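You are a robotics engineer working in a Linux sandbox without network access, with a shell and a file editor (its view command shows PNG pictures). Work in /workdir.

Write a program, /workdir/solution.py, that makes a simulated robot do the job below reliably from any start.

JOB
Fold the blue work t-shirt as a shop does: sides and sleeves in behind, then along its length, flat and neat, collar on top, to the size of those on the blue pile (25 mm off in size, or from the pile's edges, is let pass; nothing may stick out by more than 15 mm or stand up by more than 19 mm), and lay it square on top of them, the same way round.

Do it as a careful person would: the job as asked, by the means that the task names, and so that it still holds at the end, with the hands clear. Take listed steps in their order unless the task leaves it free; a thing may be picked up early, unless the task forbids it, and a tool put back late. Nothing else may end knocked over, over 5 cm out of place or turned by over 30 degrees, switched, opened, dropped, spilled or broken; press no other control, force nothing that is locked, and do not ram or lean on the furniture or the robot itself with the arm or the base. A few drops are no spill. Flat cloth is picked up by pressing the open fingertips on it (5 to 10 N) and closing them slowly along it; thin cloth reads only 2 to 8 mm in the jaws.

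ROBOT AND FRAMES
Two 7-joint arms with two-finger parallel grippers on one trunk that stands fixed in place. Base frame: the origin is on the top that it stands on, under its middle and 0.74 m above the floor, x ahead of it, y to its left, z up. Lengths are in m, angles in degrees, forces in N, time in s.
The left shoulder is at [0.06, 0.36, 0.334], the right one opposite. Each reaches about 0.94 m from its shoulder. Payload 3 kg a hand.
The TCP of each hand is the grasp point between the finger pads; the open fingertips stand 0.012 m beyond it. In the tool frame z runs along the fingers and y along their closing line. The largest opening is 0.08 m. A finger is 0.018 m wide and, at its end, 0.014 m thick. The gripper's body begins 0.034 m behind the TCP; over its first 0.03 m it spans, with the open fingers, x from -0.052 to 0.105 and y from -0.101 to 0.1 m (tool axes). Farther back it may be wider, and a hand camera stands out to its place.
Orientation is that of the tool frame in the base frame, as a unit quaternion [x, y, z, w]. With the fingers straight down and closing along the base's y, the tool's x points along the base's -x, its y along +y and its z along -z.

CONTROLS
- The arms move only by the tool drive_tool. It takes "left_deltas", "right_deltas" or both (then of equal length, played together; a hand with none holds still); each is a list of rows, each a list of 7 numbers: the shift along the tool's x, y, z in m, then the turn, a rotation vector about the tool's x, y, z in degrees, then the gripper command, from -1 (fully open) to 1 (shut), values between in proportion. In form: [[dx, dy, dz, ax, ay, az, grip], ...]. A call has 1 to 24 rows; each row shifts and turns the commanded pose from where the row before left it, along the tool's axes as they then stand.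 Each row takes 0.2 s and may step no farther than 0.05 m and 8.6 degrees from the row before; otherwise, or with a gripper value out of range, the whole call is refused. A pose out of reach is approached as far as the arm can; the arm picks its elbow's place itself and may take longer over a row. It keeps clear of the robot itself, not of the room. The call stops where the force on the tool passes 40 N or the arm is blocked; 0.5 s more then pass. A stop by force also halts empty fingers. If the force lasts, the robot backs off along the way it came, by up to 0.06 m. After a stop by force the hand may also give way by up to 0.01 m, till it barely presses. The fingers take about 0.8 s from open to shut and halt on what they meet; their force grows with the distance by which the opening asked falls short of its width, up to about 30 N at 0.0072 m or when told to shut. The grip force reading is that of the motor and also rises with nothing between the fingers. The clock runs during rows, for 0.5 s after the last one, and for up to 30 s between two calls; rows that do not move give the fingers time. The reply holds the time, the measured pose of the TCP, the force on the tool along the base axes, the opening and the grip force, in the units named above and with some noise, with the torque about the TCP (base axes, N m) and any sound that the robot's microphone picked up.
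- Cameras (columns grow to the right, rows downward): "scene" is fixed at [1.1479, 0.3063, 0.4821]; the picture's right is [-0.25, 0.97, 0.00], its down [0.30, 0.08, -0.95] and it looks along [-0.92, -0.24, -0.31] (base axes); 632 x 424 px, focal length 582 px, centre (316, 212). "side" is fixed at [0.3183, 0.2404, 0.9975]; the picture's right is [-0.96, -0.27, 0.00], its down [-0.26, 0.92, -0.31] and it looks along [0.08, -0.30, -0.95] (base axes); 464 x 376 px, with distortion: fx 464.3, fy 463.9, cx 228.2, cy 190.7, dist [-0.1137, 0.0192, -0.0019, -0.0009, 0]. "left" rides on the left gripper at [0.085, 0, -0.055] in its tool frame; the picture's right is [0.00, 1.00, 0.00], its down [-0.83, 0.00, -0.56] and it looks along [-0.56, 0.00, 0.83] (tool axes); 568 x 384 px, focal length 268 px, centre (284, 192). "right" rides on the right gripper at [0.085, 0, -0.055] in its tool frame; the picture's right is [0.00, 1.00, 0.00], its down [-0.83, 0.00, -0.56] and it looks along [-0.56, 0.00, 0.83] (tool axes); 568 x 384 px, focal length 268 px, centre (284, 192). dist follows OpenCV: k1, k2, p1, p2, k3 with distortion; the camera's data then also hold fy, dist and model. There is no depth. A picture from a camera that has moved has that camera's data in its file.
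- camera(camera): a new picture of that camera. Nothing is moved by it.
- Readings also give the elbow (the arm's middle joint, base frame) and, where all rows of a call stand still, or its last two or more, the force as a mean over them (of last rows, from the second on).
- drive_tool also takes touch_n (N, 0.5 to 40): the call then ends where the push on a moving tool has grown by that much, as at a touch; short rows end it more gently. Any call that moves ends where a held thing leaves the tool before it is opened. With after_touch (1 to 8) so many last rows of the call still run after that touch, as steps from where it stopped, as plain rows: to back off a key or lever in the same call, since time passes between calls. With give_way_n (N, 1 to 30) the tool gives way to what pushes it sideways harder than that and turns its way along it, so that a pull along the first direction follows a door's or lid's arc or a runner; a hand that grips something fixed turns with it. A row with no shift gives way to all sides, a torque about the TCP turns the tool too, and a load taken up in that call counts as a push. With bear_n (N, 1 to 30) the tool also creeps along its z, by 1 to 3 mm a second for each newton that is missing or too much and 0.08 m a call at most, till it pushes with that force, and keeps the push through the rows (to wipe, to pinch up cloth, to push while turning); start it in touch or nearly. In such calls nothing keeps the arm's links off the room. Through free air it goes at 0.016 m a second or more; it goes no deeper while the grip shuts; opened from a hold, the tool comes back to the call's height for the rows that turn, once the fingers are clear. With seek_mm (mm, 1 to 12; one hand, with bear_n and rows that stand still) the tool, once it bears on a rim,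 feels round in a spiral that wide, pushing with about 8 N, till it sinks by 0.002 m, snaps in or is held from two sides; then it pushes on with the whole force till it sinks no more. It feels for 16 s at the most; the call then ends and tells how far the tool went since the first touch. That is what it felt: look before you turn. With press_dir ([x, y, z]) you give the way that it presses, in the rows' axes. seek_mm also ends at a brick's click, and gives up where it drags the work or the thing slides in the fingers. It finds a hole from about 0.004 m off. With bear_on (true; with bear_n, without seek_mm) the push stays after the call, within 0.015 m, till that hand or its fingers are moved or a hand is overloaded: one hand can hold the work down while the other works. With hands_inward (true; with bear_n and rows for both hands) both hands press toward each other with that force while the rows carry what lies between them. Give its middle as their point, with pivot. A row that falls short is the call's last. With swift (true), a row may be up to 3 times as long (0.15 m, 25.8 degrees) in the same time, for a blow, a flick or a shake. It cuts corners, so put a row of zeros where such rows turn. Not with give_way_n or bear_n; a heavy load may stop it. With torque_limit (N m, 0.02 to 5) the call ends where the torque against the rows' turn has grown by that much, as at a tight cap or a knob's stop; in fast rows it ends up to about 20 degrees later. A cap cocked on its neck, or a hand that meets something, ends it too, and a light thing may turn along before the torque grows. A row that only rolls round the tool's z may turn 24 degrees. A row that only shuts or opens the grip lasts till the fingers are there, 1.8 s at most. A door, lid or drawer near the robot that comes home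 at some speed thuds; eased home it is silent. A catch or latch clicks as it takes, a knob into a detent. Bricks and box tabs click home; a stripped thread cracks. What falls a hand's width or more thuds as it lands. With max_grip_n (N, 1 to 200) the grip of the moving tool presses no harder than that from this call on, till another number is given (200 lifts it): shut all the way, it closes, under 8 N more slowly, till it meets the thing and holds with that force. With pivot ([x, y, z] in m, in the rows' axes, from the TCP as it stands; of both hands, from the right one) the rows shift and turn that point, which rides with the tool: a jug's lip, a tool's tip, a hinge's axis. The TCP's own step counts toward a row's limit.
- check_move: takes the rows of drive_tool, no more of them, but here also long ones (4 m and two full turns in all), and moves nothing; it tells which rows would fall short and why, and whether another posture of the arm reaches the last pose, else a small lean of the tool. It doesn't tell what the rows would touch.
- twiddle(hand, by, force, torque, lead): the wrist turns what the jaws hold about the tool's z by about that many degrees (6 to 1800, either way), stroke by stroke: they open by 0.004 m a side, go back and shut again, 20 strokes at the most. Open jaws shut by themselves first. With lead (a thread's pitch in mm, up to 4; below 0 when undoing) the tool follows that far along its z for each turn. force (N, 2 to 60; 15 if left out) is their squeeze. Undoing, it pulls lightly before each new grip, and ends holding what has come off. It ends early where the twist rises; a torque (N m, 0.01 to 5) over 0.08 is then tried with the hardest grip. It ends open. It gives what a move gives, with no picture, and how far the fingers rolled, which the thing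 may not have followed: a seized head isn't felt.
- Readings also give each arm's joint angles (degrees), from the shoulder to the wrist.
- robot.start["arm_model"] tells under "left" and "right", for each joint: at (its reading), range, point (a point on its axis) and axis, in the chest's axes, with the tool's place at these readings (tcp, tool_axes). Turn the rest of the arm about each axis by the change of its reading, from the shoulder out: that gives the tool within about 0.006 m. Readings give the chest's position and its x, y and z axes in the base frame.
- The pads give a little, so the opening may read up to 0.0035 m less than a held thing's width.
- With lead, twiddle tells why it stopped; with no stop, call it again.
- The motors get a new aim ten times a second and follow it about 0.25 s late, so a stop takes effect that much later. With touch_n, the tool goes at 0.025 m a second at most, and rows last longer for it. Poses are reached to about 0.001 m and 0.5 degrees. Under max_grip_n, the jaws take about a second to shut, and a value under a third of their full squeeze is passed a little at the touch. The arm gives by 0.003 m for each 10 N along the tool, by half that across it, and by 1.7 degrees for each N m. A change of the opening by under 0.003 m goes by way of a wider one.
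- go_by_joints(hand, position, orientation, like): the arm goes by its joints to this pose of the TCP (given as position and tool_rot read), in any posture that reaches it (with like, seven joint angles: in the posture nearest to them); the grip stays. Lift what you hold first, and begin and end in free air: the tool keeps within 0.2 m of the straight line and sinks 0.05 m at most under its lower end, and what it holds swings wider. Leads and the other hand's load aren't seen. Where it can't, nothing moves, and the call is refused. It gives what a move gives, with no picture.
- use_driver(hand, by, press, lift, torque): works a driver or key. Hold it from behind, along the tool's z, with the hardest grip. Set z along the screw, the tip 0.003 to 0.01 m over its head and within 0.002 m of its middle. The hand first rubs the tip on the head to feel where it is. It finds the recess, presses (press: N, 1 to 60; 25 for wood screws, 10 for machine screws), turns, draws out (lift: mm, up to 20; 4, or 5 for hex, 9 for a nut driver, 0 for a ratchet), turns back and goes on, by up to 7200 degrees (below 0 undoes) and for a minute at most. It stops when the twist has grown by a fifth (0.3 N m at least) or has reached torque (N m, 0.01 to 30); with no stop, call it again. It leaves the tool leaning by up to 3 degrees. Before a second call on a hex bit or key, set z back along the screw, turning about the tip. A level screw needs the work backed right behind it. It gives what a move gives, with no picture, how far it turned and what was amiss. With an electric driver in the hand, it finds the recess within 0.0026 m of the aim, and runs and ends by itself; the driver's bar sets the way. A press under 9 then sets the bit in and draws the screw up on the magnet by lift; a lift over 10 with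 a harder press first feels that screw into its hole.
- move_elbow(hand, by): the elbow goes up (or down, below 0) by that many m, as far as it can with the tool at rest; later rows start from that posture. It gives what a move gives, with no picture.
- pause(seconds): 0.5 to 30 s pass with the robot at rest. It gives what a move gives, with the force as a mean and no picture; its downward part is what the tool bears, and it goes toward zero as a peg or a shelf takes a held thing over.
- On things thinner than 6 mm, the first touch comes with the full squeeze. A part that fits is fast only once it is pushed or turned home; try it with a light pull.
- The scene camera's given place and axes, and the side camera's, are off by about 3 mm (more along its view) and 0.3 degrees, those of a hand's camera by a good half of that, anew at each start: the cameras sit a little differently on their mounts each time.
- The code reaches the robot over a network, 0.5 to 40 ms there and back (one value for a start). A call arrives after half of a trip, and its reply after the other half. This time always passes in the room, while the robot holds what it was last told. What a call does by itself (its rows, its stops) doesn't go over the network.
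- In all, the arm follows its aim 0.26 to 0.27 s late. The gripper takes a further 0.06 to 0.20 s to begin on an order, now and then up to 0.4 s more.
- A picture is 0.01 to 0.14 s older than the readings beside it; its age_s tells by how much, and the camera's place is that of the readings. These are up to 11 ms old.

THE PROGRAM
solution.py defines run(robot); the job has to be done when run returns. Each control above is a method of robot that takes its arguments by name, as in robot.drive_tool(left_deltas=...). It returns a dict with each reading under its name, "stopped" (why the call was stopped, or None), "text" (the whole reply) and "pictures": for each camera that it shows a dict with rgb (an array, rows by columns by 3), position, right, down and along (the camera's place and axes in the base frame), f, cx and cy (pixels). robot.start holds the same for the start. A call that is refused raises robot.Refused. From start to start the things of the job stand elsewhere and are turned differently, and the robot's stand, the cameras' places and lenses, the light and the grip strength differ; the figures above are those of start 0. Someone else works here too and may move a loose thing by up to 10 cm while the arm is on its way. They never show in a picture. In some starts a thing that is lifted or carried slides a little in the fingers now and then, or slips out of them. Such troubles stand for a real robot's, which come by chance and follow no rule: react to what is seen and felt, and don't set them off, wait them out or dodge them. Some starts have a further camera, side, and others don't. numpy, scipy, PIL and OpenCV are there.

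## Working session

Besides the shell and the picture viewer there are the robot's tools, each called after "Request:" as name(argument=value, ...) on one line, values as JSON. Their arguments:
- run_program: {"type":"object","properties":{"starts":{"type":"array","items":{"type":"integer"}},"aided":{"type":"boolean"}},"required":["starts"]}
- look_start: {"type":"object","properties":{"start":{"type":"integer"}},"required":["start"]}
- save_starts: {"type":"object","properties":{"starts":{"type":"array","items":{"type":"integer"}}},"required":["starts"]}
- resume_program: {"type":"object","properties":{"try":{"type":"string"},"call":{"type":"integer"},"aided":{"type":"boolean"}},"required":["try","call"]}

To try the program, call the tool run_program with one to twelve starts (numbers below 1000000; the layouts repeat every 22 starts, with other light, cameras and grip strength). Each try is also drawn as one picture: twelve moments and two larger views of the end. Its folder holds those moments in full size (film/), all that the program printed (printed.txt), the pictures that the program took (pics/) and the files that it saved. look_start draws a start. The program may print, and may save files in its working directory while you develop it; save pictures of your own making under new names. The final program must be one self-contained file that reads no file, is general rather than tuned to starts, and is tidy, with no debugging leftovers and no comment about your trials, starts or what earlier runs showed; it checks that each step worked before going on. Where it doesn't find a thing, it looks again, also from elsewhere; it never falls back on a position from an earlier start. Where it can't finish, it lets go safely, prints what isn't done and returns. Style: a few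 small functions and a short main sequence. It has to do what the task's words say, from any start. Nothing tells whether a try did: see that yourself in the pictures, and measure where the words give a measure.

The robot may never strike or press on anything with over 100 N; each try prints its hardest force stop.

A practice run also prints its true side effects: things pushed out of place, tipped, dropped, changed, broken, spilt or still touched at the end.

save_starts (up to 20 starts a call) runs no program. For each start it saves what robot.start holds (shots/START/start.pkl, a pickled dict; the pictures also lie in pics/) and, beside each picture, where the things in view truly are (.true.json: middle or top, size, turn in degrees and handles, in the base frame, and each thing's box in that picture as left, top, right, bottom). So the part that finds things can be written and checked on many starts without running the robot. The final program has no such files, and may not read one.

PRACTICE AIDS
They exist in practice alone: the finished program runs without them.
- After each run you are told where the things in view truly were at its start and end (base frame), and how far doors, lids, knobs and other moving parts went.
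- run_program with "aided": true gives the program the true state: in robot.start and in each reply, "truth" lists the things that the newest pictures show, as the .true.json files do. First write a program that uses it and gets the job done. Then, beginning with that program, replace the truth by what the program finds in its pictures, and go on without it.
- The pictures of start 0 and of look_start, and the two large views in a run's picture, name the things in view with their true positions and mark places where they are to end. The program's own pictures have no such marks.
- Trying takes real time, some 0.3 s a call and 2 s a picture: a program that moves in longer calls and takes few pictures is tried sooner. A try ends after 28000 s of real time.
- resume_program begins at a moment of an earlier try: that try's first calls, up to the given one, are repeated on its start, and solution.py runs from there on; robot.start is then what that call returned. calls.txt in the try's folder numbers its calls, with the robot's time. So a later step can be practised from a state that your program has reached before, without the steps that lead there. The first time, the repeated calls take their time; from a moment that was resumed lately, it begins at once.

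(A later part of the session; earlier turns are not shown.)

```bash
cd /workdir; cat wrap.py; echo ------; cat exp15.py; echo ------; cat kmock.py; echo -----; cat kin.py
```

```text
"""logging stand-in around the robot, for experiments"""
import sys,time,traceback,inspect,numpy as np,builtins
sys.path.insert(0,'/workdir')
import fold
np.set_printoptions(precision=3,suppress=True,linewidth=200)
def log(*a):
    with open('log.txt','a') as f: builtins.print(*a,file=f)
def startid(robot):
    ids=eval(open('/workdir/ids.txt').read()); p=robot.start['left_position'][:2]
    return min(ids,key=lambda k:np.hypot(ids[k][0]-p[0],ids[k][1]-p[1]))
def stage():
    S=[f for f in inspect.stack(0) if f.filename.endswith('fold.py') and 'self' not in f.frame.f_locals and not f.function.startswith('<')]
    return f'{S[0].function}:{S[0].lineno}' if S else ''
class Logged:
    def __init__(s,robot,film=()):
        s.robot=robot; s.start=robot.start; s.Refused=robot.Refused; s.n=0; s.k=0; s.t0=time.time(); s.film=film
    def call(s,name,**kw):
        s.n+=1
        try: r=getattr(s.robot,name)(**kw)
        except s.Refused as e: log(f'[{s.n}] {stage()} {name} REFUSED {str(e)[:200]}'); raise
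        if name=='camera':
            T=r.get('truth'); T=(T['things'] if isinstance(T,dict) else T) or []; T=[t for t in T if 'blue' not in t['name'] or 'see_pile' not in stage()]
            log(f"  pic {s.k} {kw['camera']} {stage()}",*[(t['top_z'],t['corners'] if kw['camera']!='scene' else '') if 'blue' in t['name'] else (t['centre'],t['yaw']) for t in T if kw['camera']!='scene' or 'blue' in t['name']]); s.k+=1; return r
        H=[h for h in fold.HANDS if h+'_deltas' in kw or kw.get('hand')==h]
        log(f"[{s.n} {time.time()-s.t0:.0f}s {r['time_s']:.1f}] {stage()} {'J' if name=='go_by_joints' else ''}",*[f"{h[0]}{np.round(r[h+'_position'],3).tolist()} F{np.round(r[h+'_contact_force']).astype(int).tolist() if np.linalg.norm(r[h+'_contact_force'])>2.5 else ''} w{r[h+'_width']*1e3:.1f} q{np.round(r[h+'_joint angles']).astype(int).tolist()}".replace(', ',',') for h in H])
        for l in r['text'].split('\n'):
            if l and not l.startswith(('hardest','time_s','left_','right_','chest','stops so far')) and 'joints allow' not in l and 'as much as was asked' not in l: log('    !',l[:130])
        if name=='drive_tool' and stage().split(':')[0] in s.film: s.call('camera',camera='scene')
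        return r
    def __getattr__(s,name): return lambda **kw:s.call(name,**kw)
def traced(name):
    f=getattr(fold,name)
    def g(*a,**k):
        r=f(*a,**k); log('   ',name,*[np.round(np.array(x,float),3) for x in r]); return r
    setattr(fold,name,g)
for n in ('box','find_collar'): traced(n)
def stereo(where):
    look=fold.Arms.look
    def two(self,hand):
        p=look(self,hand); st=stage()
        if st.split(':')[0] in where and not (st.startswith('lay_on_pile') and hand=='left'):
            self.one(hand,fold.shifted(self.now(hand),dy=-0.1)); look(self,hand)
        return p
    fold.Arms.look=two
def guarded(f,*a):
    try: return f(*a)
    except Exception as e: log('EXC',repr(e)[:200],[f'{f.name}:{f.lineno}' for f in traceback.extract_tb(e.__traceback__)])
------
import sys; sys.path.insert(0,'/workdir')
from wrap import *
from fold import *
VAR={0:dict(push_z=0.0135),1:dict(push_z=0.015),2:dict(push_z=0.0165),3:dict(push_z=0.0135,rise=0.004),4:dict(push_z=0.015,rise=0.004),7:dict(push_z=0.014,rise=0.009),
11:dict(push_z=0.015,push_step=0.012),12:dict(push_z=0.019,push_step=0.012),13:dict(push_z=0.015,scoop=-5),15:dict(push_z=0.015,scoop=5),19:dict(push_z=0.02,scoop=-5),21:dict(push_z=0.02,rise=0.007)}
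def job(robot):
    V.update(VAR[startid(robot)]); log(VAR[startid(robot)])
    arms=Arms(robot); home=see_pile(arms,[0.28,0.65]); pile=turn_pile(arms,home)
    pile=move_pile(arms,pile,[0.375,0.60],90)
    return_pile(arms,pile,home)
def run(robot): guarded(job,Logged(robot))
------
"""kmock.py START: runs solution.py on a kinematic model with a made-up bench picture"""
import sys,os,pickle,json,numpy as np,kin,cv2,inspect
from scipy.spatial.transform import Rotation as Rot
import fold,wrap,vis,ms
H=fold.HANDS
class K:
    class Refused(Exception): pass
    def __init__(s,i): s.start=pickle.load(open(f'/workdir/shots/{i}/start.pkl','rb')); s.r=dict(s.start,text='',stopped=None)
    def drive_tool(s,left_deltas=None,right_deltas=None,**kw):
        r=dict(s.r); rows={'left':left_deltas,'right':right_deltas}; st={h:[np.array(r[h+'_position']),Rot.from_quat(r[h+'_tool_rot']),np.array(r[h+'_joint angles'],float)] for h in H}; worst={}; E=0; n=len(left_deltas or right_deltas)
        assert 1<=n<=24 and (not(left_deltas and right_deltas) or len(left_deltas)==len(right_deltas))
        for i in range(n):
            for h in H:
                if not rows[h]: continue
                a=rows[h][i]; assert np.linalg.norm(a[:3])<=0.05 and np.linalg.norm(a[3:6])<=8.6
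                p,R,q=st[h]; p=p+R.apply(a[:3]); R=R*Rot.from_rotvec(a[3:6],degrees=True); q2,e=kin.ik(h,q,p,R); E=max(E,e); st[h]=[p,R,q2]; r[h+'_width']=max(0.005,0.04*(1-a[6]))
            for k,v in kin.clear({h:st[h][2] for h in H}).items():
                if v[0]<worst.get(k,(9,))[0]: worst[k]=(*v,i)
        for h in H: r[h+'_position'],r[h+'_tool_rot'],r[h+'_joint angles']=st[h][0].tolist(),st[h][1].as_quat().tolist(),st[h][2]
        bad={k:f'{v[0]:.3f} {v[1]} row{v[2]}' for k,v in worst.items() if v[0]<(0.0 if 'bench' in k else 0.02)}
        r['text']=f'?? {bad} '+('short %.3f'%E if E>0.002 else '') if bad or E>0.002 else ''; r['time_s']+=0.2*n+0.5; s.r=r; return r
    def go_by_joints(s,hand,position,orientation,like=None):
        r=dict(s.r); r[hand+'_position']=list(position); r[hand+'_tool_rot']=list(orientation); r['time_s']+=2.5
        r[hand+'_joint angles'],e=kin.ik(hand,like,np.array(position),Rot.from_quat(orientation),it=80)
        bad={k:f'{v[0]:.3f} {v[1]}' for k,v in kin.clear({h:np.array(r[h+'_joint angles']) for h in H}).items() if v[0]<0.02}
        r['text']=f'?? {bad} {e:.3f}' if bad or e>0.002 else ''; s.r=r; return r
    def pause(s,seconds): return s.r
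    def camera(s,camera): return {'pictures':{camera:None}}
def rect(c,a,L,W):
    q=(np.stack(np.meshgrid(*map(np.arange,fold.GRID),indexing='ij'),-1)*fold.CELL+fold.CORNER-c)@fold.axes(a).T
    return (abs(q[...,0])<L/2)&(abs(q[...,1])<W/2)
def fake(i):
    """made-up masks by stage"""
    real=fold.patch_near; see=fold.see_pile; n=[0]; last=[]; push=fold.push
    load=lambda f:{k:(np.array(v) if isinstance(v,list) else v) for k,v in vis.load(f).items()}
    def patch(picture,point,low,high=None):
        names=[f.function for f in inspect.stack(0)]
        if 'see_pile' in names and not last: return real(load(ms.pics(f'/workdir/runs/018_start{i}')[0]),point,low,high)
        if 'see_pile' in names: return rect(np.array(last[-1][0]),last[-1][1],0.352,0.278)
        if 'slide_out' in names: n[0]+=1; return real(load(ms.pics(f'/workdir/runs/016_start{i}')[min(n[0]-1,1)]),point,low,high)
        if 'take_hem' in names: return rect([0.37,-0.12],100,0.42,0.36)
        if 'fold_length' in names and low<0.01: return rect([0.375,fold.V['yc']],90,0.70,0.28)
        if high is None: return rect([0.375,-0.2],90,0.375,0.285)
        return rect(point,90,0.372,0.286)
    fold.patch_near=patch; fold.push=lambda arms,p,c,h:(last.append((c,h)),push(arms,p,c,h))[1]
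if __name__=='__main__':
    i=int(sys.argv[1]); fake(i); import solution
    os.makedirs(f'runs/999_start{i}',exist_ok=True); os.chdir(f'runs/999_start{i}'); open('log.txt','w').close(); solution.run(K(i)); print(open('log.txt').read())
-----
import pickle,numpy as np
from scipy.spatial.transform import Rotation as Rot
S=pickle.load(open('/workdir/shots/0/start.pkl','rb')); CH=np.array([0,0,0.3339])
M={h:{k:np.array(v,float) for k,v in S['arm_model'][h].items()} for h in ('left','right')}
def rod(a,t):
    K=np.array([[0,-a[2],a[1]],[a[2],0,-a[0]],[-a[1],a[0],0]]); return np.eye(3)+np.sin(t)*K+(1-np.cos(t))*K@K
def fk(h,q):
    m=M[h]; R=np.eye(3); t=np.zeros(3); P=[];A=[]
    for p,a,d in zip(m['point'],m['axis'],np.radians(np.array(q)-m['at'])):
        a=a/np.linalg.norm(a); P.append(R@p+t+CH); A.append(R@a); r=rod(a,d); t=t+R@(p-r@p); R=R@r
    p=R@m['tcp']+t+CH; P=np.array(P); A=np.array(A)
    return p,R@m['tool_axes'].T,np.vstack([np.cross(A,p-P).T,A.T]),P
def err(h,q,p,R):
    c,C,J,P=fk(h,q); return np.r_[p-c,Rot.from_matrix(R.as_matrix()@C.T).as_rotvec()],J
def ik(h,q,p,R,W=np.ones(7),it=12,lock=None):
    q=np.array(q,float); lo,hi=M[h]['range'].T
    for _ in range(it):
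        e,J=err(h,q,p,R)
        if abs(e).max()<1e-4: break
        w=W.copy()
        if lock is not None: w[lock]=0
        for k in range(3):
            d=np.degrees((w*J).T@np.linalg.solve((w*J)@J.T+1e-5*np.eye(6),e)); d*=min(1,15/max(1e-9,abs(d).max()))
            bad=((q+d<lo)|(q+d>hi))&(w>0)
            if not bad.any(): break
            w[bad]=0
        q=np.clip(q+d,lo,hi)
    return q,np.linalg.norm(err(h,q,p,R)[0][:3])
def upright(h,p,R,q1=None):
    """posture with joint 3 at zero"""
    d=np.array(p[:2])-M[h]['point'][0][:2]; k=1 if h=='right' else -1; az=np.degrees(np.arctan2(d[1],d[0])); x=R.apply([-1,0,0]); yaw=np.degrees(np.arctan2(x[1],x[0]))
    if q1 is not None: return ik(h,[q1,0,k*az-q1,140,0,40,(k*(az-yaw)+209)%360-209],np.array(p),R,it=80,lock=0)
    return ik(h,[k*az,0,0,120,0,60,(k*(az-yaw)+209)%360-209],np.array(p),R,it=80,lock=2)
def balls(h,q):
    p,R,J,P=fk(h,q); A=J[3:].T; B=[]
    def seg(a,b,r,n,name): B.extend((*(a+(b-a)*t),r,name) for t in np.linspace(0,1,n))
    seg(P[0]-[0,0,0.3],P[0],0.075,5,0); seg(P[1]-0.06*A[1],P[1]+0.06*A[1],0.07,3,1); seg(P[1],P[2],0.065,5,2); seg(P[3]-0.055*A[3],P[3]+0.055*A[3],0.06,3,3); seg(P[2],P[3],0.06,2,3)
    u=(P[4]-P[3]); u/=np.linalg.norm(u); e=P[4]-abs((P[4]-P[3])@A[4])*A[4]*np.sign((P[4]-P[3])@A[4]); seg(e,P[4],0.06,6,4); seg(P[5]-0.04*A[5],P[5]+0.04*A[5],0.055,2,5); seg(p-0.25*R[:,2],p-0.12*R[:,2],0.05,3,6)
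    for y in (-0.07,0,0.07): B.append((*(p+R@[0,y,-0.07]),0.035,7))
    B.append((*(p+R@[0.08,0,-0.06]),0.028,7))
    return np.array(B)
def clear(q):
    L,Rr=balls('left',q['left']),balls('right',q['right']); D=np.linalg.norm(L[:,None,:3]-Rr[None,:,:3],axis=2)-L[:,None,3]-Rr[None,:,3]; i,j=np.unravel_index(D.argmin(),D.shape)
    out={'arms':(D.min(),f'{L[i,4]:.0f}-{Rr[j,4]:.0f}')}
    for h,B in (('left',L),('right',Rr)):
        out['back'+h[0]]=((B[:,0]-B[:,3]).min()+0.2,''); out['post'+h[0]]=((np.hypot(B[:,0],B[:,1])-B[:,3]).min()-0.03,''); b=B[(B[:,4]>1)]; out['bench'+h[0]]=((b[:,2]-b[:,3]).min(),'')
        lo,hi=M[h]['range'].T; m=np.minimum(q[h]-lo,hi-q[h]); out['lim'+h[0]]=(m.min()/200,f'q{m.argmin()+1}')
        a,b=B[B[:,4]<=2],B[B[:,4]>=5]; out['self'+h[0]]=((np.linalg.norm(a[:,None,:3]-b[None,:,:3],axis=2)-a[:,None,3]-b[None,:,3]).min(),'')
    return out
```

View /workdir/start0/pics/000_scene.png

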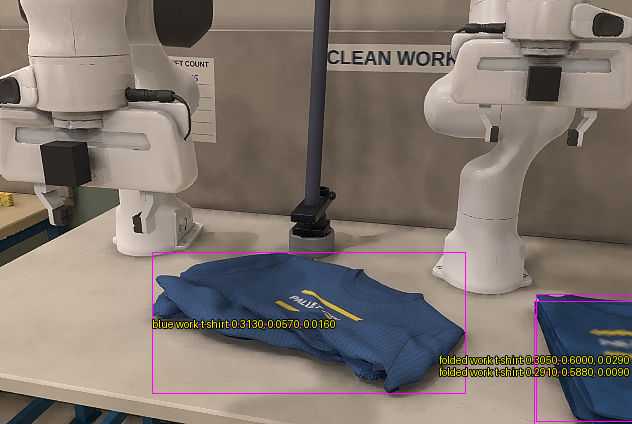

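```bash
cd /workdir; cat shots/0/pics/*scene*.true.json 2>/dev/null | head -80; ls shots/0 shots/0/pics; ls runs | tail -30; cat ms.py; cat pick.py; cat hm.py
```

```text
{"time_s": 0.0, "things": [{"name": "blue work t-shirt", "centre": [0.313, 0.057, 0.016], "corners": [[0.481, 0.238, 0.016], [0.287, 0.332, 0.004], [0.063, -0.04, 0.002], [0.367, -0.182, 0.018]], "top_z": 0.058, "own_corners": [[0.307, -0.207, 0.002], [0.347, 0.244, 0.002], [0.387, 0.236, 0.029], [0.187, -0.102, 0.001]], "lies_open": 0.45, "neck": [0.14, 0.18, 0.002], "box": [152, 252, 465, 393]}, {"name": "folded work t-shirt", "centre": [0.305, 0.6, 0.029], "size": [0.286, 0.372, 0.02], "yaw": 96.0, "tilt": 0, "foot_top_z": [0.02, 0.039], "box": [536, 294, 632, 421]}, {"name": "folded work t-shirt", "centre": [0.291, 0.588, 0.009], "size": [0.286, 0.372, 0.02], "yaw": 94.0, "tilt": 0, "foot_top_z": [-0.004, 0.022], "box": [534, 301, 632, 424]}]}shots/0:
pics
start.pkl

shots/0/pics:
000_left.json
000_left.png
000_left.true.json
000_right.json
000_right.png
000_right.true.json
000_scene.json
000_scene.png
000_scene.true.json
000_side.json
000_side.png
000_side.true.json
019_start19
019_start2
019_start21
019_start3
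019_start4
019_start7
020_start0
020_start1
020_start11
020_start12
020_start13
020_start15
020_start19
020_start2
020_start21
020_start3
020_start4
020_start7
999_start0
999_start1
999_start10
999_start11
999_start16
999_start2
999_start3
999_start4
999_start6
999_start7
999_start8
999_start9
"""ms.py RUN spec [cols] [w]: spec = comma list of indices into each try's pictures (start pictures left out); rows = tries"""
import sys,glob,re,cv2,numpy as np
def tries(run,only=None):
    ds=sorted(glob.glob(f'runs/{int(run):03d}_*'),key=lambda d:int(re.findall(r'\d+',d)[1]))
    return [d for d in ds if only is None or int(re.findall(r'\d+',d)[1]) in only]
def pics(d): return [f for f in sorted(glob.glob(d+'/pics/*.png')) if not f.split('/')[-1].startswith('000')]
def tile(items,cols,w,out='pics/s.png',h=None):
    h=h or int(w*0.675); ims=[]
    for name,im in items:
        c=np.zeros((h,w,3),np.uint8)
        if im is not None:
            k=min(w/im.shape[1],h/im.shape[0]); im=cv2.resize(im,None,fx=k,fy=k,interpolation=cv2.INTER_AREA if k<1 else cv2.INTER_LINEAR)[:h,:w]
            im=(255*(im/255.)**0.75).astype('u1'); c[:im.shape[0],:im.shape[1]]=im
        cv2.putText(c,name,(3,14),0,.5,(0,0,255),1); ims.append(c)
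    while len(ims)%cols: ims.append(np.zeros((h,w,3),np.uint8))
    cv2.imwrite(out,np.vstack([np.hstack(ims[i:i+cols]) for i in range(0,len(ims),cols)]))
if __name__=='__main__':
    run,_,only=sys.argv[1].partition(':'); only=[int(x) for x in only.split(',')] if only else None
    items=[]
    for d in tries(run,only):
        P=pics(d); n=d.split('start')[-1]
        if sys.argv[2]=='all': items+=[(f'{n} #{i} '+f.split('/')[-1][4:-4],cv2.imread(f)) for i,f in enumerate(P)]; continue
        for i in sys.argv[2].split(','):
            if re.fullmatch(r'-?\d+',i): i=int(i); f=P[i] if -len(P)<=i<len(P) else None
            else: f=(glob.glob(f'{d}/{i}.png')+glob.glob(f'{d}/*/{i}.png')+[None])[0]
            items.append((f'{n} #{i}',cv2.imread(f) if f else None))
    tile(items,int(sys.argv[3]) if len(sys.argv)>3 else 4,int(sys.argv[4]) if len(sys.argv)>4 else 400)
"""pick.py RUN 'start:idx,start:idx,...' z x0 x1 y0 y1 res cols  (top views)   or  pick.py RUN list raw cols w"""
import sys,cv2,numpy as np,vis,ms
run=sys.argv[1]; L=[tuple(map(int,a.split(':'))) for a in sys.argv[2].split(',')]
if sys.argv[3]=='raw':
    ms.tile([(f'{s} #{i}',cv2.imread(ms.pics(ms.tries(run,[s])[0])[i])) for s,i in L],int(sys.argv[4]),int(sys.argv[5])); sys.exit()
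z=float(sys.argv[3]); b=[float(a) for a in sys.argv[4:]]; ims=[]
for s,i in L:
    im=vis.top(vis.load(ms.pics(ms.tries(run,[s])[0])[i]),z,b[0:2],b[2:4],b[4]); im=(255*(im/255.)**0.7).astype('u1')
    cv2.putText(im,f'{s} #{i}',(30,32),0,.6,(0,0,255),2); ims.append(im)
c=int(b[5])
while len(ims)%c: ims.append(0*ims[0])
cv2.imwrite('pics/s.png',np.vstack([np.hstack(ims[i:i+c]) for i in range(0,len(ims),c)]))
"""hm.py RUN 'start:idx,...' x0 x1 y0 y1 res cols : plane-sweep height maps from pictures idx, idx+1"""
import sys,cv2,numpy as np,vis,ms
from scipy import ndimage as ndi
from see import blueness
def height(A,B,xr,yr,res,zs=np.arange(-0.01,0.09,0.002)):
    C=[];T=[]
    def prep(p):
        g=np.log(p['rgb'].astype('f4').sum(2)+10); g=cv2.GaussianBlur(g,(0,0),0.8)-cv2.GaussianBlur(g,(0,0),3.5); return dict(p,rgb=np.dstack([g,g,g]))
    a,b=prep(A),prep(B)
    for z in zs:
        u=vis.top(a,z,xr,yr,res,False)[...,0]; v=vis.top(b,z,xr,yr,res,False)[...,0]; s=0.006/res; f=lambda x:cv2.GaussianBlur(x,(0,0),s)
        C.append(1-f(u*v)/np.sqrt(f(u*u)*f(v*v)+1e-12)); T.append(vis.top(A,z,xr,yr,res,False))
    C=np.array(C); S=np.zeros_like(C)
    for ax in (1,2):
        for d in (1,-1):
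            c=np.moveaxis(C,ax,0)[::d]; L=np.zeros_like(c); L[0]=c[0]
                p=L[i-1]; m=p.min(0); q=np.minimum(p,np.minimum(np.r_[p[1:],p[-1:]],np.r_[p[:1],p[:-1]])+0.25); L[i]=c[i]+np.minimum(q,m+3.5)-m
            S+=np.moveaxis(L[::d],0,ax)
    k=S.argmin(0); return ndi.gaussian_filter(zs[k],1),np.take_along_axis(np.array(T),k[None,...,None],0)[0]
if __name__=='__main__':
    run=sys.argv[1]; L=[tuple(map(int,a.split(':'))) for a in sys.argv[2].split(',')]; b=[float(a) for a in sys.argv[3:]]; ims=[]
    for s,i in L:
        P=ms.pics(ms.tries(run,[s])[0]); H,T=height(vis.load(P[i]),vis.load(P[i+1]),b[0:2],b[2:4],b[4])
        m=ndi.binary_fill_holes(blueness(T[...,::-1])>0.13); im=cv2.applyColorMap(np.clip(H/0.06*255,0,255).astype('u1'),cv2.COLORMAP_TURBO); im[~m]=255
        g=T.astype('f4').mean(2); g=np.clip(g/ (np.median(g[m])+1),0.5,1.3); im=np.where(m[...,None],np.clip(im*g[...,None]**1.5,0,255),im).astype('u1')
        vis.drawgrid(im,b[0:2],b[2:4],b[4]); e=ndi.binary_erosion(m,iterations=4)
        cv2.putText(im,f'{s} #{i} med {np.median(H[e])*1e3:.0f} p90 {np.percentile(H[e],90)*1e3:.0f} max {np.percentile(H[e],99.7)*1e3:.0f}',(30,30),0,.5,(0,0,0),1); ims.append(im)
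    c=int(b[5])
    while len(ims)%c: ims.append(0*ims[0])
    out=np.vstack([np.hstack(ims[i:i+c]) for i in range(0,len(ims),c)]); bar=cv2.applyColorMap(np.tile(np.linspace(0,255,600).astype('u1'),(16,1)),cv2.COLORMAP_TURBO); out[-16:,:600]=bar
    for k in range(6): cv2.putText(out,str(k*10),(k*100,out.shape[0]-3),0,.45,(255,255,255),1)
    cv2.imwrite('pics/s.png',out)
```

```bash
cd /workdir; for s in 12 15 4; do echo == $s; grep -v 'see_pile\|pic ' runs/020_start$s/log.txt | cut -c1-170 | head -48; done; cat t.py
```

```text
== 12
{'push_z': 0.019, 'push_step': 0.012}
    box [0.34  0.612] -2.019 0.351 0.274
[3 5s 5.0] push:308 J l[0.47,0.431,0.14] F w80.1 q[-8,-1,-2,153,0,27,-102]
[4 7s 7.0] push:309  l[0.47,0.432,0.019] F w54.0 q[-9,22,-1,150,2,8,-103]
[5 14s 12.5] push:311  l[0.502,0.699,0.02] F w54.0 q[-28,34,-8,123,13,23,-90]
[6 21s 17.6] push:311  l[0.392,0.878,0.018] F w54.0 q[-39,43,-18,109,24,32,-73]
[7 23s 19.2] push:314  l[0.391,0.877,0.141] F w54.0 q[-35,28,-24,113,17,42,-68]
    box [0.197 0.763] 80.172 0.353 0.277
[10 28s 25.2] push:308 J l[0.02,0.783,0.14] F w54.0 q[-77,1,-18,152,1,28,74]
[11 30s 27.2] push:309  l[0.019,0.782,0.02] F w80.1 q[-83,23,-9,148,19,10,61]
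[12 36s 32.1] push:311  l[0.198,0.731,0.019] F w80.1 q[-57,21,-7,153,26,6,91]
[13 37s 33.9] push:314  l[0.198,0.729,0.14] F w80.1 q[-42,-4,-29,157,-5,27,114]
    box [0.369 0.748] 92.247 0.35 0.274
[16 44s 41.7] push:308 J l[0.362,0.968,0.14] F w80.1 q[-64,36,1,96,0,48,-151]
[17 45s 43.6] push:309  l[0.362,0.968,0.019] F w80.1 q[-64,49,1,94,-1,37,-150]
[18 51s 48.0] push:311  l[0.375,0.82,0.02] F w80.1 q[-57,34,1,123,-1,23,-145]
[19 53s 49.6] push:314  l[0.375,0.82,0.14] F w80.1 q[-57,18,2,126,-1,36,-145]
    box [0.373 0.609] 91.525 0.35 0.274
[22 59s 56.2] push:308 J l[0.383,0.399,0.14] F w80.1 q[-6,-10,-1,162,0,40,-95]
[23 63s 60.8] push:309  l[0.284,0.386,0.029] F w44.9 q[-86,-45,111,168,84,49,-148]
[24 68s 64.8] push:311  l[0.295,0.516,0.024] F w44.9 q[-118,-52,112,162,91,50,-198]
[25 72s 66.3] push:314  l[0.329,0.54,0.14] F w44.9 q[-104,-53,83,160,65,62,-186]
    box [0.41  0.717] 81.648 0.351 0.274
[28 81s 74.7] push:308 J l[0.249,0.833,0.14] F w44.9 q[-64,12,-4,136,2,32,102]
[29 82s 76.7] push:309  l[0.249,0.833,0.019] F w80.0 q[-66,30,-2,133,2,18,102]
[30 87s 79.6] push:311  l[0.316,0.838,0.02] F w80.0 q[-61,33,0,126,1,21,99]
[31 88s 81.2] push:314  l[0.316,0.836,0.14] F w80.0 q[-61,16,-1,130,0,34,100]
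    box [0.455 0.705] 72.558 0.351 0.274
[34 96s 88.7] push:308 J l[0.612,0.887,0.14] F w80.0 q[-44,50,1,72,-1,54,-151]
[35 97s 90.7] push:309  l[0.613,0.886,0.023] F w45.0 q[-44,62,1,68,-1,46,-150]
[36 104s 95.0] push:311  l[0.622,0.672,0.018] F w45.0 q[-37,44,8,103,-11,33,-167]
[37 110s 99.2] push:311  l[0.564,0.523,0.02] F w45.0 q[-36,33,15,128,-22,22,-180]
[38 112s 100.7] push:314  l[0.562,0.523,0.14] F w45.0 q[-43,16,25,132,-12,34,-188]
    box [0.332 0.587] 19.037 0.348 0.274
== 15
{'push_z': 0.015, 'scoop': 5}
    box [0.227 0.599] -7.264 0.356 0.279
[3 5s 5.1] push:308 J l[0.381,0.412,0.14] F w79.6 q[-7,-13,-1,167,-10,31,-97]
[4 7s 7.1] push:309  l[0.339,0.405,0.019] F w59.0 q[-4,15,-13,167,-47,3,-68]
[5 12s 10.7] push:311  l[0.398,0.679,0.015] F w59.0 q[-44,27,-1,140,-20,14,-73]
[6 18s 14.2] push:311  l[0.281,0.876,0.016] F w59.0 q[-60,36,-6,121,-2,25,-63]
[7 19s 15.8] push:314  l[0.28,0.877,0.14] F w59.0 q[-59,20,-7,123,-3,40,-63]
    box [0.074 0.769] 72.737 0.36 0.289
[10 26s 21.9] push:308 J l[-0.115,0.78,0.14] F w59.0 q[-109,6,-4,144,8,34,43]
[11 28s 23.9] push:309  l[-0.115,0.779,0.015] F w79.9 q[-113,26,1,141,12,17,39]
[12 30s 26.2] push:311  l[-0.08,0.695,0.015] F w79.9 q[-118,20,7,157,22,5,47]
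[13 31s 27.8] push:314  l[-0.08,0.695,0.139] F w79.9 q[-112,-8,-2,161,10,29,58]
    box [0.097 0.758] 84.429 0.359 0.288
[16 37s 34.0] push:308 J l[-0.086,0.773,0.14] F w79.9 q[-107,3,-3,148,9,32,56]
[17 38s 36.0] push:309  l[-0.086,0.774,0.015] F w79.9 q[-108,25,0,144,18,14,48]
[18 44s 40.4] push:311  l[0.194,0.738,0.014] F w79.9 q[-74,22,7,152,27,4,85]
[19 46s 41.9] push:314  l[0.193,0.738,0.141] F w79.9 q[-66,-3,-4,157,12,25,99]
    box [0.358 0.746] 92.742 0.357 0.279
[22 53s 49.5] push:308 J l[0.335,0.969,0.14] F w79.9 q[-67,36,1,95,2,54,-155]
[23 54s 51.5] push:309  l[0.336,0.971,0.015] F w79.9 q[-67,50,1,92,2,43,-155]
[24 58s 54.4] push:311  l[0.364,0.824,0.015] F w79.9 q[-60,35,2,121,2,28,-150]
[25 60s 56.0] push:314  l[0.365,0.823,0.14] F w79.9 q[-60,19,3,123,2,42,-149]
    box [0.374 0.617] 91.897 0.356 0.279
[28 65s 62.9] push:308 J l[0.382,0.403,0.14] F w79.9 q[-5,-10,-1,162,-8,40,-88]
[29 69s 67.4] push:309  l[0.291,0.39,0.025] F w58.7 q[-89,-43,115,167,81,42,-143]
[30 71s 69.0] push:311  l[0.28,0.449,0.024] F w58.7 q[-103,-45,115,167,86,42,-165]
    ! stopped in row 5 (left hand): the force on the tool passed its limit at 40 N (the readings are from after the stop); the commanded
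[31 72s 70.5] push:314  l[0.36,0.488,0.138] F w58.7 q[-93,-47,83,160,57,56,-163]
    box [0.378 0.645] 87.212 0.356 0.279
[34 79s 78.0] push:308 J l[0.37,0.458,0.14] F w58.7 q[-16,-10,0,162,-7,39,-103]
[35 82s 81.9] push:309  l[0.269,0.427,0.025] F w46.1 q[-102,-35,118,170,82,33,-159]
[36 85s 83.8] push:311  l[0.259,0.518,0.023] F w46.1 q[-125,-41,117,165,86,37,-194]
    ! stopped in row 7 (left hand): the force on the tool passed its limit at 40 N (the readings are from after the stop); the commanded
[37 86s 85.3] push:314  l[0.314,0.562,0.14] F w46.1 q[-106,-44,81,161,56,53,-185]
    box [0.396 0.695] 78.094 0.356 0.28
[40 94s 93.2] push:308 J l[0.538,0.893,0.14] F w46.1 q[-49,45,0,80,2,60,-152]
[41 96s 95.2] push:309  l[0.538,0.892,0.015] F w44.9 q[-49,57,1,77,2,50,-152]
[42 102s 99.2] push:311  l[0.541,0.651,0.017] F w44.9 q[-41,36,9,118,-10,31,-169]
[43 106s 101.6] push:311  l[0.465,0.523,0.018] F[2,1,0] w45.2 q[-37,25,11,144,-22,17,-181]
    ! stopped in row 10 (left hand): the force on the tool passed its limit at 40 N (the readings are from after the stop); the commande
[44 109s 103.2] push:314  l[0.466,0.524,0.139] F w45.3 q[-44,4,22,146,-7,35,-198]
    box [0.251 0.555] 31.986 0.356 0.279
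[47 125s 111.1] push:308 J l[0.379,0.298,0.14] F w45.3 q[11,-8,2,159,-4,45,-42]
[48 132s 114.8] push:309  l[0.259,0.322,0.077] F w45.3 q[-48,-58,95,174,75,65,-91]
    ! left hand out of reach, approached as far as the arm can: row 7 (row 7: joint 4 at its end (1 is at the shoulder); short by 0.011 
[49 134s 115.6] push:309  l[0.259,0.322,0.076] F w45.3 q[-48,-61,96,174,77,68,-92]
    ! left hand out of reach, approached as far as the arm can: row 1 (row 1: joint 4 at its end (1 is at the shoulder); short by 0.032 
[50 135s 116.3] push:309  l[0.259,0.322,0.076] F w45.3 q[-48,-60,96,174,77,68,-92]
== 4
{'push_z': 0.015, 'rise': 0.004}
    box [0.318 0.7  ] -8.882 0.355 0.278
[3 5s 5.5] push:308 J l[0.424,0.503,0.14] F w80.1 q[-19,-4,-2,158,0,26,-120]
[4 7s 7.4] push:309  l[0.424,0.503,0.015] F w58.2 q[-20,21,0,154,2,5,-122]
[5 13s 11.4] push:311  l[0.489,0.789,0.018] F w58.2 q[-35,40,-10,112,13,28,-100]
[6 19s 15.0] push:311  l[0.372,0.982,0.015] F w58.2 q[-47,54,-19,87,23,43,-76]
[7 20s 16.6] push:314  l[0.371,0.981,0.143] F w58.2 q[-43,41,-25,92,20,52,-75]
    box [0.164 0.866] 72.929 0.359 0.282
[10 26s 22.1] push:308 J l[0.002,0.954,0.14] F w58.2 q[-93,23,-3,117,2,39,66]
[11 28s 24.1] push:309  l[0.002,0.955,0.016] F w80.0 q[-93,39,-2,114,3,27,65]
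[12 34s 28.3] push:311  l[0.196,0.777,0.018] F w80.0 q[-64,24,-6,146,14,10,98]
[13 35s 29.9] push:314  l[0.196,0.776,0.141] F w80.0 q[-54,2,-17,149,1,29,108]
    box [0.365 0.773] 92.373 0.354 0.277
[16 42s 37.6] push:308 J l[0.353,0.995,0.14] F w80.0 q[-66,39,2,91,-1,50,-152]
[17 44s 39.5] push:309  l[0.353,0.994,0.016] F w80.0 q[-66,52,0,87,0,41,-153]
[18 48s 42.7] push:311  l[0.372,0.821,0.019] F w80.0 q[-58,34,2,124,-3,22,-144]
[19 49s 44.3] push:314  l[0.37,0.82,0.14] F w80.0 q[-59,18,3,126,-2,36,-145]
    box [0.378 0.614] 91.752 0.355 0.277
[22 56s 51.0] push:308 J l[0.383,0.397,0.14] F w80.0 q[-7,-10,0,162,0,39,-95]
[23 63s 53.2] push:309  l[0.315,0.39,0.025] F[-1,0,7] w79.7 q[-7,10,0,172,-1,9,-94]
[24 109s 56.6] push:311  l[0.296,0.584,0.016] F w80.1 q[-46,18,-2,165,-15,-1,-140]
[25 110s 58.2] push:314  l[0.296,0.584,0.141] F w80.1 q[-53,-15,12,170,7,25,-156]
    box [0.398 0.778] 81.902 0.356 0.278
[28 117s 65.6] push:308 J l[0.526,0.985,0.14] F w80.1 q[-54,51,2,72,-2,50,-150]
[29 119s 67.5] push:309  l[0.529,0.985,0.02] F w45.2 q[-54,64,2,66,-2,42,-150]
[30 137s 70.7] push:311  l[0.585,0.75,0.018] F w45.2 q[-46,46,10,100,-13,35,-173]
[31 168s 73.7] push:311  l[0.531,0.586,0.02] F w44.9 q[-46,32,17,130,-26,21,-192]
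[32 170s 75.2] push:314  l[0.532,0.586,0.139] F w44.9 q[-54,16,28,132,-13,35,-201]
    box [0.293 0.437] 30.709 0.597 0.652
[35 177s 83.7] push:308 J l[0.35,0.046,0.14] F w44.9 q[45,1,2,152,0,28,-12]
[36 191s 85.6] push:309  l[0.352,0.047,0.019] F[0,2,10] w79.9 q[48,23,0,148,1,9,-13]
[37 248s 90.8] push:311  l[0.196,0.237,0.024] F[0,-1,13] w79.6 q[145,37,-65,174,90,40,-93]
    ! left hand out of reach, approached as far as the arm can: row 14 (row 14: joint 4 at its end (1 is at the shoulder); short by 0.02
[38 257s 91.6] push:311  l[0.196,0.238,0.025] F[0,-2,11] w79.8 q[145,37,-65,174,90,40,-93]
    ! left hand out of reach, approached as far as the arm can: row 1 (row 1: joint 4 at its end (1 is at the shoulder); short by 0.039 
[39 265s 92.4] push:311  l[0.196,0.239,0.024] F[2,-4,12] w79.8 q[144,36,-65,174,90,38,-94]
    ! left hand out of reach, approached as far as the arm can: row 1 (row 1: joint 4 at its end (1 is at the shoulder); short by 0.046 
[40 274s 93.1] push:311  l[0.196,0.24,0.024] F[0,-3,16] w80.0 q[143,35,-64,174,90,37,-94]
    ! left hand out of reach, approached as far as the arm can: row 1 (row 1: joint 4 at its end (1 is at the shoulder); short by 0.051 
[41 282s 93.9] push:311  l[0.196,0.24,0.024] F[0,-3,18] w79.6 q[142,34,-64,174,90,37,-95]
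    ! left hand out of reach, approached as far as the arm can: row 1 (row 1: joint 4 at its end (1 is at the shoulder); short by 0.048 
[42 289s 94.7] push:311  l[0.196,0.241,0.024] F[0,-5,20] w79.6 q[141,33,-63,174,90,35,-96]
    ! left hand out of reach, approached as far as the arm can: row 1 (row 1: joint 4 at its end (1 is at the shoulder); short by 0.049 
[43 295s 95.4] push:311  l[0.196,0.242,0.024] F[0,-5,21] w79.5 q[140,32,-63,174,90,34,-96]
    ! left hand out of reach, approached as far as the arm can: row 1 (row 1: joint 4 at its end (1 is at the shoulder); short by 0.05 m
[44 303s 96.2] push:311  l[0.196,0.242,0.024] F[0,-5,26] w79.5 q[139,31,-62,175,90,33,-97]
    ! left hand out of reach, approached as far as the arm can: row 1 (row 1: joint 4 at its end (1 is at the shoulder); short by 0.049 
[45 311s 97.0] push:311  l[0.196,0.243,0.023] F[1,-7,28] w79.6 q[138,30,-61,175,90,31,-98]
import fold,numpy as np
from fold import *
np.set_printoptions(precision=3,suppress=True)
L=[(0.305,0.6,96),(0.267,0.69,104),(0.201,0.612,91),(0.234,0.637,100),(0.314,0.7,82),(0.258,0.623,105),(0.337,0.612,88),(0.333,0.617,82),(0.303,0.689,97),(0.226,0.6,83),(0.3,0.603,79),(0.287,0.66,83)]
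def ev(p,c,h):
    W=np.array(push_way(p,c,h)); r=np.linalg.norm(W[:,:2]-BASE['left'],axis=1); turn=np.radians(h-p.heading) or 1e-6; ch=(c-p.centre)@[1,1j]; cl=9
    for t in np.linspace(0,1,30):
        m=ch*np.expm1(1j*turn*t)/np.expm1(1j*turn); q=axes(p.heading+np.degrees(turn)*t)@(BASE['left']-p.centre-[m.real,m.imag]); cl=min(cl,np.linalg.norm(np.maximum(abs(q)-[0.18,0.143],0)))
    sk=(bearing(c-p.centre)-np.degrees(turn)/2-p.heading+45)%90-45
    return f'r {r.min():.2f}-{r.max():.2f} base {cl:.3f} skew {sk:4.0f} R {abs(ch)/2/np.sin(abs(turn)/2):.2f} gap {W[0,6]:.3f}'
for x,y,a in L:
    home=Box(np.array([x+.004,y]),a-90,.352,.278); c,h=halfway(home)
    print((x,y,a),c,'|',ev(home._replace(centre=np.array([0.375,0.22]),heading=90),c,h),'|',ev(home._replace(centre=c,heading=h),home.centre,home.heading+4))
```

```bash
cd /workdir; for s in 0 1 2 3 4 7 11 12 13 15 19 21; do echo == $s $(head -1 runs/020_start$s/log.txt); grep -v 'see_pile\|pic ' runs/020_start$s/log.txt | awk '/push:309/{a=$0} /stopped/{if(n<4){print "   from " a; print "   " p; print substr($0,1,30)}; n++} {p=$0}' | cut -c1-120; done; ls runs/020_start3; head -c 1500 runs/020_start3/printed.txt
```

```text
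== 0 {'push_z': 0.0135}
   from [4 7s 7.0] push:309  l[0.463,0.437,0.014] F w55.3 q[-11,23,0,151,0,6,-94]
   [5 9s 9.1] push:311  l[0.483,0.552,0.013] F w55.3 q[-23,27,-1,141,4,12,-93]
    ! stopped in row 8 (left h
   from [10 18s 17.6] push:309  l[0.529,0.63,0.015] F w45.1 q[-30,33,0,126,1,20,-7]
   [11 22s 20.5] push:311  l[0.386,0.602,0.012] F w45.1 q[-41,23,2,151,-9,6,-30]
    ! stopped in row 12 (left 
   from [37 55s 54.9] push:309  l[-0.036,0.651,0.015] F w79.8 q[-106,17,-1,168,1,-4,82]
   [38 57s 56.5] push:311  l[0.038,0.668,0.016] F w79.8 q[-94,17,2,168,7,-4,89]
    ! stopped in row 6 (left h
   from [43 67s 67.2] push:309  l[0.04,0.681,0.026] F w79.8 q[-94,15,1,166,3,-1,92]
   [43 67s 67.2] push:309  l[0.04,0.681,0.026] F w79.8 q[-94,15,1,166,3,-1,92]
    ! stopped in row 7 (left h
== 1 {'push_z': 0.015}
   from [11 23s 22.1] push:309  l[-0.049,0.845,0.014] F w79.9 q[-103,29,0,135,-1,15,65]
   [12 29s 25.6] push:311  l[0.187,0.75,0.015] F w79.9 q[-68,22,-2,151,7,7,101]
    ! stopped in row 16 (left 
   from [29 78s 63.2] push:309  l[0.362,0.392,0.016] F w79.9 q[-7,16,2,168,6,-3,-99]
   [30 101s 66.0] push:311  l[0.325,0.578,0.016] F w79.9 q[-42,18,-1,162,-16,0,-129]
    ! stopped in row 12 (left 
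== 2 {'push_z': 0.0165}
   from [11 40s 22.3] push:309  l[-0.124,0.762,0.016] F w80.0 q[-112,25,-2,145,4,10,46]
   [12 44s 25.8] push:311  l[0.121,0.714,0.018] F w80.0 q[-74,19,-2,160,15,2,83]
    ! stopped in row 15 (left 
   from [29 101s 63.7] push:309  l[0.342,0.382,0.022] F w80.0 q[-4,13,-1,170,-2,2,-90]
   [30 146s 66.2] push:311  l[0.309,0.535,0.017] F[0,-1,3] w80.0 q[-40,16,-1,168,-18,-3,-125]
    ! stopped in row 11 (left 
   from [41 213s 90.0] push:309  l[0.546,0.946,0.018] F w59.0 q[-51,62,1,68,-1,46,-154]
   [43 275s 95.7] push:311  l[0.446,0.558,0.023] F[3,3,0] w64.7 q[-42,24,10,147,-25,9,-183]
    ! stopped in row 11 (left 
== 3 {'push_z': 0.0135, 'rise': 0.004}
   from [11 24s 23.4] push:309  l[-0.091,0.782,0.014] F w80.0 q[-106,26,-3,144,5,10,52]
   [12 27s 26.1] push:311  l[0.081,0.736,0.016] F w80.0 q[-82,20,-2,157,11,4,78]
    ! stopped in row 11 (left 
   from [17 36s 36.9] push:309  l[0.054,0.742,0.013] F w80.0 q[-88,21,-2,156,5,3,79]
   [18 39s 39.2] push:311  l[0.18,0.725,0.018] F w80.0 q[-68,20,-2,156,9,4,100]
    ! stopped in row 9 (left h
== 4 {'push_z': 0.015, 'rise': 0.004}
   from [52 374s 111.1] push:309  l[0.25,0.107,0.016] F w80.2 q[53,17,0,167,-3,-4,-3]
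       ! the left upper arm leant on something, up to 128 N
    ! stopped in row 2 (left h
   from [52 374s 111.1] push:309  l[0.25,0.107,0.016] F w80.2 q[53,17,0,167,-3,-4,-3]
       ! stopped in row 2 (left hand): the arm was blocked (upper arm on something outside); the commanded pose is now t
EXC Trouble('stopped in row 2 
== 7 {'push_z': 0.014, 'rise': 0.009}
   from [10 23s 21.5] push:309  l[-0.056,0.74,0.014] F w80.0 q[-106,22,-1,153,4,5,60]
   [11 28s 24.4] push:311  l[0.142,0.706,0.018] F w80.0 q[-70,19,-2,160,17,1,87]
    ! stopped in row 12 (left 
   from [16 38s 35.8] push:309  l[0.116,0.703,0.015] F w80.0 q[-80,19,-1,162,-1,0,98]
   [17 40s 37.5] push:311  l[0.187,0.704,0.019] F w80.0 q[-64,19,-2,158,15,2,98]
    ! stopped in row 6 (left h
== 11 {'push_z': 0.015, 'push_step': 0.012}
   from [11 30s 26.3] push:309  l[-0.126,0.781,0.015] F w79.9 q[-110,26,-3,142,5,12,47]
   [13 38s 31.8] push:311  l[0.104,0.725,0.014] F w79.9 q[-78,20,-2,158,16,2,79]
    ! stopped in row 6 (left h
   from [30 90s 72.3] push:309  l[0.347,0.384,0.02] F[-1,0,2] w79.8 q[-5,14,0,169,0,1,-92]
   [31 119s 75.0] push:311  l[0.321,0.49,0.017] F w79.9 q[-29,15,-1,169,-12,0,-114]
    ! stopped in row 11 (left 
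== 12 {'push_z': 0.019, 'push_step': 0.012}
== 13 {'push_z': 0.015, 'scoop': -5}
   from [4 6s 6.9] push:309  l[0.439,0.421,0.016] F w56.9 q[-14,21,6,154,19,8,-126]
   [5 8s 8.0] push:311  l[0.443,0.442,0.015] F w56.9 q[-16,21,5,152,22,8,-131]
    ! stopped in row 3 (left h
   from [36 72s 77.5] push:309  l[0.249,0.43,0.025] F w44.8 q[-109,-33,114,171,82,41,-166]
   [37 75s 79.3] push:311  l[0.256,0.511,0.025] F w44.8 q[-130,-40,114,163,75,47,-188]
    ! stopped in row 7 (left h
   from [42 87s 93.1] push:309  l[0.247,0.484,0.025] F w44.8 q[-124,-35,114,167,76,43,-182]
   [43 89s 94.4] push:311  l[0.254,0.522,0.024] F w44.8 q[-134,-38,115,163,74,45,-190]
    ! stopped in row 4 (left h
   from [48 102s 106.7] push:309  l[0.245,0.495,0.024] F w44.8 q[-3,11,-24,171,36,18,-162]
   [49 104s 108.0] push:311  l[0.254,0.533,0.024] F w45.4 q[-8,13,-25,167,36,18,-169]
    ! stopped in row 4 (left h
== 15 {'push_z': 0.015, 'scoop': 5}
   from [29 69s 67.4] push:309  l[0.291,0.39,0.025] F w58.7 q[-89,-43,115,167,81,42,-143]
   [30 71s 69.0] push:311  l[0.28,0.449,0.024] F w58.7 q[-103,-45,115,167,86,42,-165]
    ! stopped in row 5 (left h
   from [35 82s 81.9] push:309  l[0.269,0.427,0.025] F w46.1 q[-102,-35,118,170,82,33,-159]
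   [36 85s 83.8] push:311  l[0.259,0.518,0.023] F w46.1 q[-125,-41,117,165,86,37,-194]
    ! stopped in row 7 (left h
   from [41 96s 95.2] push:309  l[0.538,0.892,0.015] F w44.9 q[-49,57,1,77,2,50,-152]
   [43 106s 101.6] push:311  l[0.465,0.523,0.018] F[2,1,0] w45.2 q[-37,25,11,144,-22,17,-181]
    ! stopped in row 10 (left 
== 19 {'push_z': 0.02, 'scoop': -5}
   from [4 8s 7.0] push:309  l[0.401,0.397,0.02] F w58.2 q[-8,17,7,160,35,5,-138]
   [5 10s 8.5] push:311  l[0.428,0.454,0.02] F w58.2 q[-10,20,0,154,31,10,-136]
    ! stopped in row 5 (left h
   from [44 86s 82.3] push:309  l[0.255,0.428,0.029] F w44.7 q[-108,-30,113,171,78,38,-162]
   [45 88s 83.9] push:311  l[0.244,0.496,0.031] F w44.7 q[-127,-34,112,167,73,43,-184]
    ! stopped in row 6 (left h
== 21 {'push_z': 0.02, 'rise': 0.007}
   from [4 6s 6.9] push:309  l[0.396,0.462,0.02] F w57.9 q[-16,18,0,161,4,1,-118]
   [5 9s 8.8] push:311  l[0.44,0.557,0.023] F w57.9 q[-23,22,-3,148,6,10,-115]
    ! stopped in row 8 (left h
   from [10 16s 17.6] push:309  l[0.514,0.619,0.02] F w45.1 q[-30,31,0,130,0,19,-22]
   [11 19s 20.0] push:311  l[0.39,0.668,0.027] F w45.1 q[-45,23,2,144,-1,12,-40]
    ! stopped in row 10 (left 
   from [16 27s 28.8] push:309  l[0.246,0.543,0.028] F w80.0 q[-42,9,-1,172,5,9,-130]
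   [17 28s 30.2] push:311  l[0.228,0.588,0.025] F w80.0 q[-52,12,0,170,3,4,-140]
    ! stopped in row 5 (left h
   from [22 37s 40.8] push:309  l[-0.027,0.733,0.02] F w80.0 q[-102,20,-1,156,1,4,85]
   [23 41s 43.5] push:311  l[0.15,0.765,0.028] F w80.0 q[-75,20,-2,151,4,9,101]
    ! stopped in row 11 (left 
calls.txt
film
film.png
log.txt
pics
printed.txt
solution.py
```

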